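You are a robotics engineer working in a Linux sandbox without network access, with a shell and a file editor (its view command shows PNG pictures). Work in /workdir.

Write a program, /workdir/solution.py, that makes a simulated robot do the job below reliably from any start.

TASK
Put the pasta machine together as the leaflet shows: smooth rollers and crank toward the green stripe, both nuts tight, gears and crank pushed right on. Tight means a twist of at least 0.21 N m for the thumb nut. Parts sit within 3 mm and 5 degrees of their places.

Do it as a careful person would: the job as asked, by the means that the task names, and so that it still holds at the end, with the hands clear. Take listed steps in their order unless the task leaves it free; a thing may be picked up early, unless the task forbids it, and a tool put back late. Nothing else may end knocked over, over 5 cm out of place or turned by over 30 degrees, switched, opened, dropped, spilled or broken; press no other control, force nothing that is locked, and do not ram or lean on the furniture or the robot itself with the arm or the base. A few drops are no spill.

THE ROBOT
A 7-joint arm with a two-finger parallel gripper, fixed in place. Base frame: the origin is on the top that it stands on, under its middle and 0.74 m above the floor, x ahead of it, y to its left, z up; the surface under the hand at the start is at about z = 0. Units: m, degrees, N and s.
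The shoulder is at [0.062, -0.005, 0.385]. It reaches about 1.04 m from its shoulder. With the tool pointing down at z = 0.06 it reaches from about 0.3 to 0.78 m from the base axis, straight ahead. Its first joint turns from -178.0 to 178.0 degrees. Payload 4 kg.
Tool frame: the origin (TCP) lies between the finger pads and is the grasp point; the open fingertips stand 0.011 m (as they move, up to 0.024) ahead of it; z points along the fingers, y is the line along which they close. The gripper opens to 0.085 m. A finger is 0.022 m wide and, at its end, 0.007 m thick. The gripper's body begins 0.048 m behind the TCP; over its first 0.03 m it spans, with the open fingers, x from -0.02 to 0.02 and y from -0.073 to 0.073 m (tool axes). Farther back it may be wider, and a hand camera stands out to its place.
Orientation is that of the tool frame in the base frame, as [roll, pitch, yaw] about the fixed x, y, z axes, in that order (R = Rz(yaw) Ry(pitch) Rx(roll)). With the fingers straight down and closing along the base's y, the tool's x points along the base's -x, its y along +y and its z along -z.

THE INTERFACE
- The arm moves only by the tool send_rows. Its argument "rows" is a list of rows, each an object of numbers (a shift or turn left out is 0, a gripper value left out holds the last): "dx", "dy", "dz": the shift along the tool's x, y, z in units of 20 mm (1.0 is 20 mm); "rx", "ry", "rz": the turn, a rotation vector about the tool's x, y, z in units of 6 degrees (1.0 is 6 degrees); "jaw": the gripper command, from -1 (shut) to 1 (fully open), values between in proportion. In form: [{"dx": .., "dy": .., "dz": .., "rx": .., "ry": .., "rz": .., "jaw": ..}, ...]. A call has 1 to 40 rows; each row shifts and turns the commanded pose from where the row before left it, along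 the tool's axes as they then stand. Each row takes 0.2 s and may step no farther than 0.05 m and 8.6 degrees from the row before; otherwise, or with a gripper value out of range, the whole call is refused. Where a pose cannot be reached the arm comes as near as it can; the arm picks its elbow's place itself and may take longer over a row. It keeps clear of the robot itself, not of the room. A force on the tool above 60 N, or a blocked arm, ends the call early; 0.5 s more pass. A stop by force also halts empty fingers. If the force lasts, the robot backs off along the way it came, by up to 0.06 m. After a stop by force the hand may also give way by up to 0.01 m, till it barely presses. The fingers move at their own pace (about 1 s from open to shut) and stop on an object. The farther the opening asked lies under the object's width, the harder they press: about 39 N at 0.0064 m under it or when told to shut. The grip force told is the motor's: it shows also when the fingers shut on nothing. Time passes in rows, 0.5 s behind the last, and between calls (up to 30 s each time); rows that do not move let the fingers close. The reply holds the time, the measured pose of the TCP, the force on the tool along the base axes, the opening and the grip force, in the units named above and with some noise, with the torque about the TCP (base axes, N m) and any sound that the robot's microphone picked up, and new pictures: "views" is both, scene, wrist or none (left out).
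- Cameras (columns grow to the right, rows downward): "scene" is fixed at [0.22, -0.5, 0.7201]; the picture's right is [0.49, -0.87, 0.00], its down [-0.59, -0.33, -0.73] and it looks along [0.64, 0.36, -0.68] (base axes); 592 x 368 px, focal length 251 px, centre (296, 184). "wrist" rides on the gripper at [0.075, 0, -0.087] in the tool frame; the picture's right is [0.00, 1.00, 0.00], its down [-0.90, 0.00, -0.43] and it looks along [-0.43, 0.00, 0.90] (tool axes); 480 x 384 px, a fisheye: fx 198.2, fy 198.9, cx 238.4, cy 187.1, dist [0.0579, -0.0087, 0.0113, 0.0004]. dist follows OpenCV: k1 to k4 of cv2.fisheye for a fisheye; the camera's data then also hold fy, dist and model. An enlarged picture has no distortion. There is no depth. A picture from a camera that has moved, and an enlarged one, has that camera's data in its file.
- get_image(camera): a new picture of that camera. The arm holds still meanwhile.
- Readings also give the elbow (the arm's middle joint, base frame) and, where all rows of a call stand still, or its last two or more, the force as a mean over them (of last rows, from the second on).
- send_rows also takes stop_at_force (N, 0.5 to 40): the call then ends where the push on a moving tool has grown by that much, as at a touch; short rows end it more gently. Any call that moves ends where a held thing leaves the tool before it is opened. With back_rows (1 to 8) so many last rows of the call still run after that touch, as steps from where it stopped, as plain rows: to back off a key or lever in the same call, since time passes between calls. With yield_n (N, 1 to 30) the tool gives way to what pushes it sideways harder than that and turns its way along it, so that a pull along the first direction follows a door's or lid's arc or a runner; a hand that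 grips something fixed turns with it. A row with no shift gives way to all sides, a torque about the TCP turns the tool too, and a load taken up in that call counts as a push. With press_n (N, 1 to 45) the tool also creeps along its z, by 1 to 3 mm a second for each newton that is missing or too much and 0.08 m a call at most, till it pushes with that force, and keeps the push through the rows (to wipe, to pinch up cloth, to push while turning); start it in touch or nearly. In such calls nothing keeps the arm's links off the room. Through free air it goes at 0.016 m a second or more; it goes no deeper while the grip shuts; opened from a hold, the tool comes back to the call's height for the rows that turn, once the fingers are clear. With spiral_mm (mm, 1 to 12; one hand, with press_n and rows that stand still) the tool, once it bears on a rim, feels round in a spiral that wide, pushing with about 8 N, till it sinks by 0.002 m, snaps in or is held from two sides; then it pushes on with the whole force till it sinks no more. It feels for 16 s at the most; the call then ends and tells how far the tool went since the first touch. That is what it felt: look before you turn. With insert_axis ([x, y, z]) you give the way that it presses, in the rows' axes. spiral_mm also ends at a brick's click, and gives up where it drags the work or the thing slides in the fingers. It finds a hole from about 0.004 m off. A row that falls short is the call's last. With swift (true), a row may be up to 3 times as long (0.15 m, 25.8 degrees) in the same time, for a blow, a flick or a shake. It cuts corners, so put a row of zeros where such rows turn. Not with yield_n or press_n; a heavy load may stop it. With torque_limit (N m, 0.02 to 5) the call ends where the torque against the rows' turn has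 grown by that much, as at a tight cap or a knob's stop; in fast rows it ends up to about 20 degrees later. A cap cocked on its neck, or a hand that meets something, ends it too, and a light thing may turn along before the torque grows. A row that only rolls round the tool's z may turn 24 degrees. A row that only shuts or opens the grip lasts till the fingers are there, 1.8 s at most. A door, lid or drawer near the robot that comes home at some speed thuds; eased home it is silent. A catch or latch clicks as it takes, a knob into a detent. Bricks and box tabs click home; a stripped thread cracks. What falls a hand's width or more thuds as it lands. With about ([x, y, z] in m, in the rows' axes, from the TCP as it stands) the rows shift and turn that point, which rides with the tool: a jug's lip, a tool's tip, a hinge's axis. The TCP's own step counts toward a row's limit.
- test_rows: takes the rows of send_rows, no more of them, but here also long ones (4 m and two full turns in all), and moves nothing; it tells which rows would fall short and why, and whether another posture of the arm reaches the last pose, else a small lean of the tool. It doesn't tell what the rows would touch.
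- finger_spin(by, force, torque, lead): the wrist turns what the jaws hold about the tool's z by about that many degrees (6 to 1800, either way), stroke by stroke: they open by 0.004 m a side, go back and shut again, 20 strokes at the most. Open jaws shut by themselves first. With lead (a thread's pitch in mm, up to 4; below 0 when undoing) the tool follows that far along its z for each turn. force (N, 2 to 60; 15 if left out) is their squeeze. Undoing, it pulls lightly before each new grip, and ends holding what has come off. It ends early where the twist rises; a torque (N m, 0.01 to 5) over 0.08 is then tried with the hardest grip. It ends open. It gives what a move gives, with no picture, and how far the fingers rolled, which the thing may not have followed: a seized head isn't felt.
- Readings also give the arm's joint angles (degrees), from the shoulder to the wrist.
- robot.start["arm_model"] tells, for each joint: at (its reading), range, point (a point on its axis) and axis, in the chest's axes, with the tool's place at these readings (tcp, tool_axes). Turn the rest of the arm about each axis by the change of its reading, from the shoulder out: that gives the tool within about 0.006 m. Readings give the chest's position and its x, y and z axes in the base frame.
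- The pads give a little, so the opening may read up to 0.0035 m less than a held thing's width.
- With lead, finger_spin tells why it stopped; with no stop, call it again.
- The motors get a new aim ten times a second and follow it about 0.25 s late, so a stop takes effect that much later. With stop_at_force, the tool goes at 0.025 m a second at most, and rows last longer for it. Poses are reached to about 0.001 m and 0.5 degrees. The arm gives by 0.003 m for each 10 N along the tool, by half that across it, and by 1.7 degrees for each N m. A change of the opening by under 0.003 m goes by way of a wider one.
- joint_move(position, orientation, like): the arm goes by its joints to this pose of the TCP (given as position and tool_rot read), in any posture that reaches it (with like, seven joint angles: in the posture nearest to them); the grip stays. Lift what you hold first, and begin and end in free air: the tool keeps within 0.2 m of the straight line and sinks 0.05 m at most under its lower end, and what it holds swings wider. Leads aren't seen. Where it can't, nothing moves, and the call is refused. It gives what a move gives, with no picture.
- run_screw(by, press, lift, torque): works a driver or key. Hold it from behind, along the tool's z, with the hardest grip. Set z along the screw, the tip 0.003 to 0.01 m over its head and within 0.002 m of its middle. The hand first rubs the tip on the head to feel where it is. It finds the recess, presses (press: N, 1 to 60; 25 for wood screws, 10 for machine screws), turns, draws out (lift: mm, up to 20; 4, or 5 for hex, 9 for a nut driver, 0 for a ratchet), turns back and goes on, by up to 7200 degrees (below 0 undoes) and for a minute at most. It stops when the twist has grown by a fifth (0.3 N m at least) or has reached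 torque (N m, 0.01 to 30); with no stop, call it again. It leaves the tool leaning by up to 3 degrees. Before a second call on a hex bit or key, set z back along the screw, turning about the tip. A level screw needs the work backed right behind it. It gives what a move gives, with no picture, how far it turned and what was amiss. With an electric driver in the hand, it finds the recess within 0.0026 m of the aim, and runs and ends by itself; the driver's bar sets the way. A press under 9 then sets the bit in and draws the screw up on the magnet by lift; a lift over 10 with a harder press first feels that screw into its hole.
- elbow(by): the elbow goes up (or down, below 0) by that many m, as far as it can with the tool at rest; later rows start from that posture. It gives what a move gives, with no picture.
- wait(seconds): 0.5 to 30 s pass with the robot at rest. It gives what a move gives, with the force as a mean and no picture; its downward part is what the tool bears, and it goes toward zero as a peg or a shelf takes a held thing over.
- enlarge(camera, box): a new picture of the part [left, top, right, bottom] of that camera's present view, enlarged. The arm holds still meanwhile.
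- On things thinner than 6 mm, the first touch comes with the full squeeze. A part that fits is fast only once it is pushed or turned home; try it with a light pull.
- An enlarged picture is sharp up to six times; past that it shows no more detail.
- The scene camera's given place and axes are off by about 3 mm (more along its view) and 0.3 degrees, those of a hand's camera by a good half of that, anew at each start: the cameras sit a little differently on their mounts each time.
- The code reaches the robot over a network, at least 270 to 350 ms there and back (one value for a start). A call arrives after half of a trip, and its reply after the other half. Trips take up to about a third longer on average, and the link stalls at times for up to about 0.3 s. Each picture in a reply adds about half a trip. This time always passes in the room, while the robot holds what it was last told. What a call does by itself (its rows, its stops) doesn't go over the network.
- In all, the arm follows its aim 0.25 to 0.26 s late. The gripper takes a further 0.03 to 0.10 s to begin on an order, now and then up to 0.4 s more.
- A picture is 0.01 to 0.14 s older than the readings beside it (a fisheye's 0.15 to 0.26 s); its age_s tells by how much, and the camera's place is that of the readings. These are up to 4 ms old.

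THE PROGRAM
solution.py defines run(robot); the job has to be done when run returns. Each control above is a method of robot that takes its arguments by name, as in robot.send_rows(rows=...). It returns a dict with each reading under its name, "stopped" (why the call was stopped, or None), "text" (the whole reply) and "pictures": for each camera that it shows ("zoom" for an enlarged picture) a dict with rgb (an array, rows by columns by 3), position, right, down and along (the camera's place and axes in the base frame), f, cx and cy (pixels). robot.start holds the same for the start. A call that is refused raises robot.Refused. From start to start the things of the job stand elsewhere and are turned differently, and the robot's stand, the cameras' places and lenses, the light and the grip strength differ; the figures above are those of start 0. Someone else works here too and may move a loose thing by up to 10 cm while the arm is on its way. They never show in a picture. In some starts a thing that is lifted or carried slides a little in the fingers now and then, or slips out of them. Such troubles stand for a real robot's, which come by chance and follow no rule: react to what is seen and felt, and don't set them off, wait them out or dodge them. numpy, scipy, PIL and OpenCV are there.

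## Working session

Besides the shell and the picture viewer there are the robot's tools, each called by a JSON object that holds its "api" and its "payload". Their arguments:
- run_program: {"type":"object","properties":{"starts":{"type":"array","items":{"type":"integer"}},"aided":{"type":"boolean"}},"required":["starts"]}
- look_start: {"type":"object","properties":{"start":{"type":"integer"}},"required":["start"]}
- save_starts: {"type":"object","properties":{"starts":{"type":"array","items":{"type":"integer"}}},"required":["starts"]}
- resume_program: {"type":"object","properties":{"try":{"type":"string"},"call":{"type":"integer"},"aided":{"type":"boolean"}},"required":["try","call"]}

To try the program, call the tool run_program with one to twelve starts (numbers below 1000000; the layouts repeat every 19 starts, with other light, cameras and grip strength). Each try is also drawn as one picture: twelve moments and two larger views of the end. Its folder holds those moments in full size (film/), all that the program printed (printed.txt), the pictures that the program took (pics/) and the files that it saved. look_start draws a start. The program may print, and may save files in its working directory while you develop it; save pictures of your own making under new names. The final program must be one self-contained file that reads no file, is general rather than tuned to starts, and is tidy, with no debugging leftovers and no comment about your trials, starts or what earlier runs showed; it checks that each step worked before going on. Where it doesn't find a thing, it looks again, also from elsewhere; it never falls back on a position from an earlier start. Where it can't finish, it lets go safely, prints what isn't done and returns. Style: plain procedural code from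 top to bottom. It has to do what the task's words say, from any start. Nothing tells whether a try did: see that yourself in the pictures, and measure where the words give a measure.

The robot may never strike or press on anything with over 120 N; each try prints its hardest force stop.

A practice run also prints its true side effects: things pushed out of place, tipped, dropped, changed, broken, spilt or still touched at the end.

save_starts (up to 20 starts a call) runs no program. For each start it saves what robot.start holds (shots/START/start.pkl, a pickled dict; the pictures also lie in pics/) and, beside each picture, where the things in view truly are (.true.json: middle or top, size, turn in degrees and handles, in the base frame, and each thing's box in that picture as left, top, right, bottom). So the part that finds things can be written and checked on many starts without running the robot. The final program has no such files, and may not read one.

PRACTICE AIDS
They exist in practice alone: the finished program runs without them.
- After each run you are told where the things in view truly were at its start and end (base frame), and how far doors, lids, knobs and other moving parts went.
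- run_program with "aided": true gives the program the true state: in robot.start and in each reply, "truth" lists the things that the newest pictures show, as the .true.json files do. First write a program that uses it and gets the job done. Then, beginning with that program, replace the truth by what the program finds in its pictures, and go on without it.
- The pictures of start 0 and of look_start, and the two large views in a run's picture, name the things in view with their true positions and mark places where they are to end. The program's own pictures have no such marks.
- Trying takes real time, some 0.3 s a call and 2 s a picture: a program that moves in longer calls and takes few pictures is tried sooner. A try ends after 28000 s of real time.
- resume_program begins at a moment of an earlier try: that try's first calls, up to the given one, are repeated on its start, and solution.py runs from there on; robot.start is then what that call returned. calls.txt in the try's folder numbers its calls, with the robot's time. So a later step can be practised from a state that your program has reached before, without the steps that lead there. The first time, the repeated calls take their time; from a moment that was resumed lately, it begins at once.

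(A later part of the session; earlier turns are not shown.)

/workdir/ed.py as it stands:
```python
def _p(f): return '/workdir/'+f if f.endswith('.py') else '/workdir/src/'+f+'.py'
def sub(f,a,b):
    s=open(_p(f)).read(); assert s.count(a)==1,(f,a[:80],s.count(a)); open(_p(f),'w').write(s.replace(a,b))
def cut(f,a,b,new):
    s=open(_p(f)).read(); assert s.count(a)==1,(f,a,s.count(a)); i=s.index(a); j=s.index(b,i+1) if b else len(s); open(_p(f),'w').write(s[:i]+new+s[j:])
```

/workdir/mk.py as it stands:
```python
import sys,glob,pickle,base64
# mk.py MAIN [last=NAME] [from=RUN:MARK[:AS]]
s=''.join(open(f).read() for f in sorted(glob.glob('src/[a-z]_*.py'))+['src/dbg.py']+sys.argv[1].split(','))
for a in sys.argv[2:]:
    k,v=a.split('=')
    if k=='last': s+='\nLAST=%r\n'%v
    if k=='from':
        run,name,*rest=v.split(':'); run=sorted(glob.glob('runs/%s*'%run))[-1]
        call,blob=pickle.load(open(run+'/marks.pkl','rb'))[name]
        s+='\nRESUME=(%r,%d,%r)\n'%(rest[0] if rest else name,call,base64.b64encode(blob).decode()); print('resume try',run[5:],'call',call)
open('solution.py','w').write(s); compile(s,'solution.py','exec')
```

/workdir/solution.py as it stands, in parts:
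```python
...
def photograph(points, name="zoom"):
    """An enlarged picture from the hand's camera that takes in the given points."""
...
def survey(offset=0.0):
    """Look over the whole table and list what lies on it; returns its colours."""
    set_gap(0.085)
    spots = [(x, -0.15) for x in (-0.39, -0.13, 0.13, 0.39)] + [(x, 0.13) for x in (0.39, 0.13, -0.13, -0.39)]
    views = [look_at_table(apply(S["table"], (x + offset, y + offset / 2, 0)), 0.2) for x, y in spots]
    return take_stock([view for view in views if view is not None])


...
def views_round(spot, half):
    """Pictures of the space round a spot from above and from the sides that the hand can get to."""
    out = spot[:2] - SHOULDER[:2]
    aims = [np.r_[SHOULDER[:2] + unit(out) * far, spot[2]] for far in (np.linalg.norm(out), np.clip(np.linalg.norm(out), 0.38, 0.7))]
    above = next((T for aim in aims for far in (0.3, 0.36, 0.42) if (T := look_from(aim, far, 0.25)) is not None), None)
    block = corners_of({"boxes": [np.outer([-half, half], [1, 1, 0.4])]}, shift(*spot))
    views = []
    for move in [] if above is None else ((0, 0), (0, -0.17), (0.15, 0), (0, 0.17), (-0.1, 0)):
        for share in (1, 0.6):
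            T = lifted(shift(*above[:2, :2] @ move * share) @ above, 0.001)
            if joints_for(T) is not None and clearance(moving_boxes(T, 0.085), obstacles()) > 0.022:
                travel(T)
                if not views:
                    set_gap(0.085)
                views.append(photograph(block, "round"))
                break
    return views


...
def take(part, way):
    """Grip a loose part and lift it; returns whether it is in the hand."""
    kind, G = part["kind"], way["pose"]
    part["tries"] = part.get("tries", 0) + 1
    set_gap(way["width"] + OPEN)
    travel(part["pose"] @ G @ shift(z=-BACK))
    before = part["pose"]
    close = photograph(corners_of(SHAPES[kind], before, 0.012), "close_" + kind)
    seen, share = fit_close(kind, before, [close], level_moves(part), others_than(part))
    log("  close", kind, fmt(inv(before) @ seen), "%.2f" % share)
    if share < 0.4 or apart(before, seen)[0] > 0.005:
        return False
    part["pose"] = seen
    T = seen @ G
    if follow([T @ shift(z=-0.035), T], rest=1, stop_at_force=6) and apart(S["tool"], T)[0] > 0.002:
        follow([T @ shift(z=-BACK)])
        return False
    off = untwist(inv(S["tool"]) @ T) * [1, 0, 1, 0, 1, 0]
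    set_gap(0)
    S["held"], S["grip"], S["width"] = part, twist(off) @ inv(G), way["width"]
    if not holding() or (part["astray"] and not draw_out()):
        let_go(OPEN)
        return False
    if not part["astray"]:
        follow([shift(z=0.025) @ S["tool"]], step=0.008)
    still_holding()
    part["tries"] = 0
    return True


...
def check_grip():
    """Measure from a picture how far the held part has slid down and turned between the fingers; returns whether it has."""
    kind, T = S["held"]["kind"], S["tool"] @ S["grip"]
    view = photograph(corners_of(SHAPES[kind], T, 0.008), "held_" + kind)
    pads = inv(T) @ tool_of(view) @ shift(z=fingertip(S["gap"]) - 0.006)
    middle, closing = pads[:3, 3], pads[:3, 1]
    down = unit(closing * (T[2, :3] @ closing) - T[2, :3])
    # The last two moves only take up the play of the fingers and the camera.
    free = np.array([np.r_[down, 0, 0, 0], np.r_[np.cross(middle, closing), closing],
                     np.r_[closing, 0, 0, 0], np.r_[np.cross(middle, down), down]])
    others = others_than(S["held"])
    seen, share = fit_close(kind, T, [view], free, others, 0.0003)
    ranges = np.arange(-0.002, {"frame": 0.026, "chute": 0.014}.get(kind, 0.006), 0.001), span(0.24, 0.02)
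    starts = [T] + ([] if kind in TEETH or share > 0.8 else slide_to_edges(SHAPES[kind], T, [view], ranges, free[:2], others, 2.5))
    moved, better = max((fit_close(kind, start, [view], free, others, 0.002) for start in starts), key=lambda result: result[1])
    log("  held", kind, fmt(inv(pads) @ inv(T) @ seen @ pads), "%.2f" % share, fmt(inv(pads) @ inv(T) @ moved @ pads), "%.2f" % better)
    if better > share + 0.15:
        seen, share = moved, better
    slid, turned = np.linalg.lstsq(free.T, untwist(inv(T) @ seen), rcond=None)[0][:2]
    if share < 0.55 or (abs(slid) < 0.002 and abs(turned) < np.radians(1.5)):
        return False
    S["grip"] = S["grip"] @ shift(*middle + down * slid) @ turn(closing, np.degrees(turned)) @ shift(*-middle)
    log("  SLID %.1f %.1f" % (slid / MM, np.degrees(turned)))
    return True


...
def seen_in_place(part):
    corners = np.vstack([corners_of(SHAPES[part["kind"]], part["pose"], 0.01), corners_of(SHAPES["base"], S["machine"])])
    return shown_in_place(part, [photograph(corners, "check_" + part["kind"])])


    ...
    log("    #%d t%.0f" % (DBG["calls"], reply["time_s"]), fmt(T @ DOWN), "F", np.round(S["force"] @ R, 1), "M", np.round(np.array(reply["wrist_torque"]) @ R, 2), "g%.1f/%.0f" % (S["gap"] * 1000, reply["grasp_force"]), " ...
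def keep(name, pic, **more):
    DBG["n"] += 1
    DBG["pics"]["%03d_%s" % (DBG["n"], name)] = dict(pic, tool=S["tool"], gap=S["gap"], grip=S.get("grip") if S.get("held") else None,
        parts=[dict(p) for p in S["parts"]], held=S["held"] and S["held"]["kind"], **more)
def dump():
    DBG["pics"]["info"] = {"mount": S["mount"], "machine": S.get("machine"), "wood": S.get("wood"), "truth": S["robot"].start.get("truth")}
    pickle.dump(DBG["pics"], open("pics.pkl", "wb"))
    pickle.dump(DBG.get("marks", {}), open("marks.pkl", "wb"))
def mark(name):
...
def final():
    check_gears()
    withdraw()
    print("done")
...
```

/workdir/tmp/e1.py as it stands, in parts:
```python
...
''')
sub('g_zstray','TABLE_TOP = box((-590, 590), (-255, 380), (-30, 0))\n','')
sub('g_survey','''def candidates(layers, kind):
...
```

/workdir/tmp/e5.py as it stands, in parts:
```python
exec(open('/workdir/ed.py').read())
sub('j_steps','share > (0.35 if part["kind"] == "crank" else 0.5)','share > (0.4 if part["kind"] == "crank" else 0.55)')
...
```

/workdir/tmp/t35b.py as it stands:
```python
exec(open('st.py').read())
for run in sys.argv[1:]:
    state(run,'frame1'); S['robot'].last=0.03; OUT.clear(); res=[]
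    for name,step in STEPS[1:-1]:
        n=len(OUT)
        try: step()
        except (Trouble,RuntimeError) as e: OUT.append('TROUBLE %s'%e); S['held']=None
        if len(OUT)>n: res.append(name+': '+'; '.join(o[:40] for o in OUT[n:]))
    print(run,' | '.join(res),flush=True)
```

```bash
cd /workdir && cat src/c_arm.py && sed -n 40,62p src/e_see.py && sed -n 105,162p src/f_machine.py && sed -n 205,282p src/g_survey.py
```

```text
# ---------------------------------------------------------------- the arm

SHOULDER = np.array([0.06, 0.0, 0.385])
UPPER_ARM, FOREARM, HAND = 0.4208, 0.3143, 0.3096
JOINT_LOW = np.array([-115, -15, -170, 16, -120, 10, -163])
JOINT_HIGH = np.array([86, 120, 170, 142, 120, 113, 163])
CAMERA = pose([0.075, 0, -0.087], [[0, -0.9021, -0.4315], [1, 0, 0], [0, -0.4315, 0.9021]])


def joints_for(T, slack=0):
    """Elbow-up joint angles for a tool pose, or None where it is out of easy reach."""
    w = T[:3, 3] - HAND * T[:3, 2] - SHOULDER
    d = np.linalg.norm(w)
    if not 0.2 < d < UPPER_ARM + FOREARM:
        return None
    j1 = np.degrees(np.arctan2(w[1], w[0]))
    j2 = 90 - np.degrees(np.arcsin(w[2] / d) + np.arccos((UPPER_ARM**2 + d * d - FOREARM**2) / (2 * UPPER_ARM * d)))
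    j4 = 180 - np.degrees(np.arccos((UPPER_ARM**2 + FOREARM**2 - d * d) / (2 * UPPER_ARM * FOREARM)))
    W = (turn(Z, j1) @ turn(Y, j2 + j4))[:3, :3].T @ T[:3, :3]
    j5 = -np.degrees(np.arctan2(W[1, 2], W[0, 2]))
    j6 = np.degrees(np.arccos(np.clip(W[2, 2], -1, 1)))
    j7 = np.degrees(np.arctan2(W[2, 1], W[2, 0]))
    q = np.array([j1, j2, 0, j4, j5, j6, j7])
    slack = slack * np.array([1, 1, 1, 1, 4, 1, 1])
    return q if np.all((q > JOINT_LOW - slack) & (q < JOINT_HIGH + slack)) else None


def tool_at(q):
    T = shift(*SHOULDER) @ turn(Z, q[0]) @ turn(Y, q[1]) @ shift(z=UPPER_ARM) @ turn(Z, -q[2])
    T = T @ turn(Y, q[3]) @ shift(z=FOREARM) @ turn(Z, -q[4]) @ turn(Y, q[5])
    return T @ turn(Z, 180 - q[6]) @ shift(z=HAND)


def note(reply):
    """Keep the readings of a reply."""
    S["reply"] = reply
    S["tool"] = pose(reply["position"], Rotation.from_euler("xyz", reply["tool_rot"], degrees=True).as_matrix())
    S["gap"] = reply["finger_gap"]
    S["force"] = np.array(reply["contact_force"])
    S["joints"] = np.array(reply["joint angles"])
    trace(reply)
    return reply


def rows_between(A, B, step, swing):
    distance, angle = apart(A, B)
    n = int(max(1, np.ceil(distance / step), np.ceil(angle / swing)))
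    d = untwist(inv(A) @ B)
    rows = []
    for i in range(n):
        move = Rotation.from_rotvec(-d[3:] * i / n).apply(d[:3]) / n / 0.02
        spin = np.degrees(d[3:]) / n / 6
        rows.append(dict(zip(("dx", "dy", "dz", "rx", "ry", "rz"), np.r_[move, spin].tolist())))
    return rows


def send(rows, **options):
    for i in range(0, len(rows), 40):
        reply = note(S["robot"].send_rows(rows=rows[i:i + 40], **options))
        if reply["stopped"]:
            break
    return reply["stopped"]


def follow(poses, step=0.04, swing=8.0, rest=0, **options):
    """Go through the poses in straight lines; returns why the arm stopped early, if it did."""
    rows = []
    for A, B in zip([S["tool"]] + poses[:-1], poses):
        rows += rows_between(A, B, step, swing)
    return send(rows + [{"dz": 0.0}] * rest, **options)


def holding():
    return -0.004 < S["gap"] - S["width"] < 0.0025


def still_holding():
    if S["held"] and not holding():
        raise Dropped("it slipped from the fingers")


def set_gap(gap):
    return send([{"jaw": float(np.clip(gap / 0.0425 - 1, -1, 1))}])


def sample(image, pixels):
    pixels = pixels.astype(np.float32)
    return cv2.remap(image, pixels[..., 0], pixels[..., 1], cv2.INTER_LINEAR, borderMode=cv2.BORDER_REPLICATE)


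def photograph(points, name="zoom"):
    """An enlarged picture from the hand's camera that takes in the given points."""
    pixels = project(S["lens"], apply(inv(S["tool"] @ CAMERA), points))
    low, high = np.clip(pixels.min(0), 20, [400, 320]), np.clip(pixels.max(0), 60, [460, 364])
    distance = np.linalg.norm(apply(inv(S["tool"] @ CAMERA), points).mean(0))
    middle, half = (low + high) / 2, np.maximum((high - low) / 2 + 4, np.array([38, 30]) * max(1, 0.3 / distance))
    frame = np.clip(np.r_[middle - half, middle + half], 0, [480, 384, 480, 384])
    picture = S["robot"].enlarge(camera="wrist", box=[int(v) for v in frame])["pictures"]["zoom"]
    keep(name, picture)
    return view_of(picture)


def corners_of(shape, T, margin=0.0):
    boxes = np.array(shape["boxes"]) + np.array([[-margin], [margin]])
    pick = np.indices((2, 2, 2)).reshape(3, -1).T
    return apply(T, boxes[:, pick, np.arange(3)].reshape(-1, 3))

def rough_places():
    """Look for the green stripe from one spot after another; yields each pose at which a nearer view shows the machine."""
    shape = machine_shape()
    for spot in ((0.5, 0), (0.45, 0.3), (0.45, -0.3), (0.65, 0)):
        follow([lifted(S["tool"], max(0.41 - S["tool"][2, 3], 0))])
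        T = look_from(np.r_[spot, 0], 0.48, 0.38)
        if T is None or not swing_to(T):
            continue
        wide = S["robot"].get_image(camera="wrist")["pictures"]["wrist"]
        keep("wide", wide)
        wide, scene = view_of(wide), view_of(S["robot"].start["pictures"]["scene"])
        for guess in green_stripes(wide, camera_of(wide))[:2] + green_stripes(scene, scene["told"])[:1]:
            T = look_from(guess[:3, 3], 0.44, 0.33)
            if T is None:
                continue
            travel(T)
            view = photograph(corners_of(SHAPES["base"], guess, 0.03), "base")
            guess = (green_stripes(view, camera_of(view)) + [guess])[0]
            view = hues_only(view)
            guess = slide_to_edges(shape, guess, [view], (span(0.012, 0.002), span(0.008, 0.002), span(0.07, 0.014)))[0]
            guess, share = fit(shape, guess, [view])
            log("base guess", fmt(guess), share)
            if share > 0.3:
                yield guess


def calibrate():
    """Fit the base and the hand camera's mounting to views from all round; returns whether they agree."""
    T, views = S["machine"], []
    azimuth = np.degrees(np.arctan2(T[1, 3], T[0, 3] - SHOULDER[0]))
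    for swing in (-135, -45, 45, 135) if S["joints"][6] < 0 else (135, 45, -45, -135):
        travel(flat(*T[:2, 3], azimuth + swing - 180, 0.24) @ DOWN @ shift(x=-0.03))
        set_gap(0.085)
        views.append(photograph(apply(T, [(x, y, 0.01) for x in (-0.11, 0.11) for y in (-0.08, 0.08)]), "cal"))
        for side in (-1, 1):
            views.append(photograph(apply(T, [(0.08 * side, 0, 0.16)]), "caltip"))
    mount, others = S["mount"], fitted_parts()
    T = fit(SHAPES["base"], T, [hues_only(view) for view in views[::3]], ON_TABLE, others, (12, 8, 5, 3), calibrate=True)[0]
    T, share = fit(SHAPES["base"], T, views, ON_TABLE, others, (4, 3, 2.5, 2, 2), calibrate=True)
    log("cal", fmt(T), share, S["mount"][:3] * 1000, np.degrees(S["mount"][3:]))
    if share > 0.55:
        move_machine(T)
    else:
        S["mount"] = mount
    return share > 0.55


def locate_machine():
    """Find where the machine stands: at its last known place if it is still there, else by its stripe."""
    if "machine" in S and calibrate():
        return
    for guess in rough_places():
        move_machine(guess)
        if calibrate():
            S.setdefault("table", S["machine"])
            return
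    raise Trouble("the base with its green stripe was not found")
    """The two views that look most steeply down on a part."""
    middle = middle_of(part)
    showing = [view for view in views if inside(view, project(view, apply(inv(camera_of(view)), middle)), 10)]
    return sorted(showing, key=lambda view: unit(middle - camera_of(view)[:3, 3])[2])[:2]


def look_at_table(spot, half, height=0.44, name="survey"):
    """A picture from above of the table round a spot, or None where the hand cannot get over it."""
    out = spot[:2] - SHOULDER[:2]
    for nearest in (0.32, 0.4):
        for swing in (0, -15, 15):
            aim = SHOULDER * [1, 1, 0] + apply(turn(Z, swing), np.r_[unit(out), 0]) * max(np.linalg.norm(out), nearest)
            T = look_from(aim, height, height - 0.12)
            if T is not None:
                travel(T)
                around = np.arange(12) * np.pi / 6
                return photograph(spot + half * np.c_[np.cos(around), np.sin(around), 0 * around], name)
    return None


def take_stock(views):
    """Replace the list of the things that lie properly on the table by what the views show; returns their colours."""
    kept = [part for part in S["parts"] if part["fitted"] or part["astray"]]
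    wanted = {kind: count - sum(family(part["kind"]) == kind for part in kept) for kind, count in COUNTS.items()}
    layers = layers_of(views, ((-0.62, 0.62), (-0.3, 0.34)))
    loose = choose([item for kind in LOOKS if wanted[family(kind)] for item in candidates(layers, kind)], wanted, kept)
    S["parts"] = kept + loose
    for part in loose:
        if part["kind"] != "leaflet":
            refine(part, views_of(part, views))
    return layers


def survey(offset=0.0):
    """Look over the whole table and list what lies on it; returns its colours."""
    set_gap(0.085)
    spots = [(x, -0.15) for x in (-0.39, -0.13, 0.13, 0.39)] + [(x, 0.13) for x in (0.39, 0.13, -0.13, -0.39)]
    views = [look_at_table(apply(S["table"], (x + offset, y + offset / 2, 0)), 0.2) for x, y in spots]
    return take_stock([view for view in views if view is not None])


def still_there(layers, part):
    """Whether the colours and edges round a part's last known place show it there; true where that is out of sight."""
    T = inv(S["table"]) @ part["pose"]
    corners = apply(inv(S["table"]), corners_of(SHAPES[part["kind"]], part["pose"]))[:, :2]
    columns, rows = np.round((corners - layers["corner"]) / CELL).astype(int).T
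    seen = layers[12]["seen"]
    if min(columns.min(), rows.min()) < 0 or columns.max() >= seen.shape[1] or rows.max() >= seen.shape[0]:
        return True
    if seen[rows, columns].mean() < 0.9:
        return True
    score, _, cell = likeness(layers, part["kind"], [heading(T)])
    column, row = np.round((T[:2, 3] - layers["corner"]) / cell).astype(int)
    log("   still", part["kind"], "%.2f" % score[max(row - 1, 0):row + 2, max(column - 1, 0):column + 2].max())
    return score[max(row - 1, 0):row + 2, max(column - 1, 0):column + 2].max() > 0.33


def look_again(part):
    """Look down on a part and its neighbours and follow any that were moved; returns the view, or None if one is lost."""
    middle = middle_of(part) * [1, 1, 0]
    view = look_at_table(middle, 0.19, 0.38, "again")
    if view is None:
        return None
    x, y, _ = apply(inv(S["table"]), middle)
    layers = layers_of([view], ((x - 0.22, x + 0.22), (y - 0.22, y + 0.22)))
    near = [other for other in S["parts"] if not (other["fitted"] or other["astray"] or other["kind"] == "leaflet")
            and np.linalg.norm(middle_of(other)[:2] - middle[:2]) < 0.15]
    for other in near:
        in_the_open = not any(hidden(apply(inv(o["pose"]), [middle_of(other)]), apply(inv(o["pose"]), camera_of(view)[:3, 3]),
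                                     SHAPES[o["kind"]]["solids"], -0.012)[0] for o in others_than(other))
        if (other is part or in_the_open) and not still_there(layers, other):
            found = choose(candidates(layers, other["kind"]), {family(other["kind"]): 1}, [o for o in S["parts"] if o is not other])
            log("   moved", other["kind"], [(f["score"], fmt(f["pose"])) for f in found])
            if not found or found[0]["score"] < 0.42:
                return None
            other["pose"] = found[0]["pose"]
            refine(other, [view])
    return view
```

```bash
cd /workdir && python3 - <<'E'
exec(open('/workdir/ed.py').read())
sub('e_see','def photograph(points, name="zoom"):','def photograph(points):')
sub('e_see','    keep(name, picture)\n','    keep(None, picture)\n')
sub('f_machine','guess, 0.03), "base")','guess, 0.03))')
sub('f_machine','(-0.08, 0.08)]), "cal"))','(-0.08, 0.08)])))')
sub('f_machine','0, 0.16)]), "caltip"))','0, 0.16)])))')
sub('g_survey','height=0.44, name="survey"):','height=0.44):')
sub('g_survey','0 * around], name)','0 * around])')
sub('g_survey','0.19, 0.38, "again")','0.19, 0.38)')
sub('g_zstray','photograph(block, "round")','photograph(block)')
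sub('i_hand','before, 0.012), "close_" + kind)','before, 0.012))')
sub('i_hand','T, 0.008), "held_" + kind)','T, 0.008))')
sub('j_steps','photograph(corners, "check_" + part["kind"])','photograph(corners)')
sub('dbg','''def keep(name, pic, **more):
''','''def keep(name, pic, **more):
    if name is None:
        import sys
        f = sys._getframe(2); who = f.f_code.co_name; L = f.f_locals
        if who == "look_at_table": who = f.f_back.f_code.co_name
        name = {"rough_places": "base", "calibrate": "cal", "<listcomp>": "survey", "look_again": "again", "views_round": "round", "take": "close_", "check_grip": "held_", "seen_in_place": "check_"}.get(who, who)
        if name.endswith("_"): name += L["kind"] if "kind" in L else L["part"]["kind"]
''')
E
cat > fin.py <<'E'
# builds the final solution.py (no logging) from src/
import ast,glob,sys
s=''.join(open(f).read() for f in sorted(glob.glob('src/[a-z]_*.py')))
def dbg(n):
    if isinstance(n,ast.Expr) and isinstance(n.value,ast.Call) and getattr(n.value.func,'id',None) in ('log','trace','keep','snap','mark','dump'): return True
    return isinstance(n,ast.For) and all(dbg(b) for b in n.body)
drop=set()
for n in ast.walk(ast.parse(s)):
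    if dbg(n): drop|=set(range(n.lineno,n.end_lineno+1))
s=''.join(l for i,l in enumerate(s.splitlines(True),1) if i not in drop)
compile(s,'solution.py','exec')
open(sys.argv[1] if len(sys.argv)>1 else 'solution.py','w').write(s)
print(len(s.splitlines()),'lines')
E
python3 fin.py tmp/final.py; python3 -m pyflakes tmp/final.py 2>&1 | head; python3 - <<'E'
import ast,builtins
s=open('/workdir/tmp/final.py').read(); t=ast.parse(s)
names=[n.id for n in ast.walk(t) if isinstance(n,ast.Name) and isinstance(n.ctx,ast.Load)]
top=set()
for n in t.body:
    if isinstance(n,(ast.FunctionDef,ast.ClassDef)): top.add(n.name)
    elif isinstance(n,ast.Assign): top|={m.id for x in n.targets for m in ast.walk(x) if isinstance(m,ast.Name)}
    elif isinstance(n,(ast.Import,ast.ImportFrom)): top|={(a.asname or a.name) for a in n.names}
print('unused top',[n for n in top if n not in names])
for f in ast.walk(t):
    if isinstance(f,ast.FunctionDef):
        st={n.id for n in ast.walk(f) if isinstance(n,ast.Name) and isinstance(n.ctx,ast.Store)}|{a.arg for a in f.args.args}
        ld={n.id for n in ast.walk(f) if isinstance(n,ast.Name) and isinstance(n.ctx,ast.Load)}
        u=[n for n in st-ld if n!='_']
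        if u: print(f.name,'unused',u)
allst={n.id for n in ast.walk(t) if isinstance(n,ast.Name) and isinstance(n.ctx,ast.Store)}|{n.arg for n in ast.walk(t) if isinstance(n,ast.arg)}|{n.name for n in ast.walk(t) if isinstance(n,(ast.FunctionDef,ast.ExceptHandler))}
print('undefined',{n for n in names if n not in top|allst and not hasattr(builtins,n)})
print('long lines',[i for i,l in enumerate(s.splitlines(),1) if len(l)>140])
E
```

```text
2333 lines
python3.13: No module named pyflakes
unused top ['run']
travel unused ['attempt']
settle unused ['attempt']
look_from unused ['cost']
green_stripes unused ['error']
find_fallen unused ['score']
fetch unused ['attempt']
found_in_place unused ['x']
make_room unused ['place']
insert unused ['attempt']
fasten unused ['z']
check_gears unused ['place']
run unused ['place']
undefined set()
long lines [1316, 1938]
```

```bash
cd /workdir && python3 dry.py m1.py "[7]" 3 -v 2>&1 | grep -v "close\|  in\|seat" | head -30 | cut -c1-200
```

```text
plan frame (-166.0 76.5 0.0 | 0.0 0.0 -5.0) ('(0.0 0.0 124.6 | 0.0 -0.0 90.0)', '(-80.0 0.0 10.0 | 0.0 0.0 0.0)')
plan frame (158.5 19.2 0.0 | 0.0 0.0 -3.0) ('(0.0 0.0 124.6 | 0.0 -0.0 90.0)', '(80.0 0.0 10.0 | 0.0 0.0 0.0)')
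plan chute (-347.0 92.1 0.0 | 0.0 0.0 -58.0) None
stage chute None
stage bar ('(-0.0 -2.6 41.0 | 0.0 -10.0 90.0)', '(440.0 -80.0 0.0 | 0.0 0.0 30.0)')
plan chute (-347.0 92.1 0.0 | 0.0 0.0 -58.0) None
stage chute None
stage nut ('(-0.0 -0.0 27.0 | 0.0 -0.0 54.0)', '(120.0 -180.0 0.0 | 0.0 0.0 0.0)')
plan chute (-347.0 92.1 0.0 | 0.0 0.0 -58.0) None
stage chute None
stage smooth ('(3.4 3.0 30.8 | -9.1 9.9 -1.6)', '(260.0 -60.0 0.0 | 0.0 0.0 180.0)')
plan chute (-347.0 92.1 0.0 | 0.0 0.0 -58.0) None
stage chute None
plan smooth (260.0 -60.0 0.0 | 0.0 0.0 180.0) ('(0.0 2.9 30.1 | 9.0 0.0 180.0)', '(0.0 -47.0 103.0 | 0.0 0.0 180.0)')
plan smooth (-269.3 -180.9 0.0 | 0.0 0.0 1.0) ('(6.5 0.0 31.8 | 0.0 20.0 0.0)', '(0.0 -31.8 114.1 | 55.0 0.0 180.0)')
plan grooved (274.5 -137.7 0.0 | 0.0 0.0 -5.0) ('(-0.0 0.0 30.3 | 0.0 -0.0 0.0)', '(0.0 22.0 103.0 | 0.0 0.0 0.0)')
plan grooved (300.0 -204.2 0.0 | 0.0 0.0 -5.0) ('(-0.0 0.0 32.3 | 0.0 -0.0 0.0)', '(0.0 38.5 112.5 | 45.0 0.0 180.0)')
plan bar (180.7 250.5 0.0 | 0.0 0.0 -32.4) ('(-0.0 -4.4 41.7 | 0.0 -20.0 90.0)', '(-80.0 0.0 120.5 | 0.0 0.0 0.0)')
plan bar (440.0 -80.0 0.0 | 0.0 0.0 30.0) ('(-0.0 -2.6 41.0 | 0.0 -10.0 90.0)', '(80.0 0.0 120.5 | 0.0 0.0 0.0)')
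plan tie (-14.7 132.5 0.0 | 0.0 0.0 -8.6) ('(-0.0 0.0 26.2 | 0.0 -0.0 0.0)', '(0.0 0.0 143.0 | 0.0 0.0 0.0)')
plan nut (-22.7 -188.9 0.0 | 0.0 0.0 0.0) ('(-0.0 0.0 27.0 | 0.0 -0.0 0.0)', '(-80.0 0.0 153.0 | 0.0 0.0 0.0)')
  nut over -3.0 0.3 the twist at the wrist rose to the torque asked for
plan nut (120.0 -180.0 0.0 | 0.0 0.0 0.0) ('(-0.0 0.0 27.0 | 0.0 -0.0 0.0)', '(80.0 0.0 153.0 | 0.0 0.0 0.0)')
  nut over -3.0 0.3 the twist at the wrist rose to the torque asked for
plan gear (-101.0 -166.7 0.0 | 0.0 0.0 -73.0) None
stand ('(11.7 9.8 25.6 | 0.0 -50.0 -140.0)', '(200.0 -140.0 0.0 | 0.0 0.0 -30.0)')
plan wheel (200.0 -140.0 0.0 | 0.0 0.0 -30.0) ('(11.5 -0.0 31.3 | 0.0 -0.0 180.0)', '(-109.0 -47.0 103.0 | 0.0 0.0 180.0)')
  pushed to 97.0
plan gear (0.1 -125.0 0.0 | 0.0 0.0 0.0) None
stand ('(14.4 -5.2 25.6 | 0.0 -50.0 160.0)', '(180.0 -120.0 0.0 | 0.0 0.0 -60.0)')
```

```bash
cd /workdir && python3 mk.py m1.py && cp -r src tmp/src_c8a
```

```text
(no output)
```

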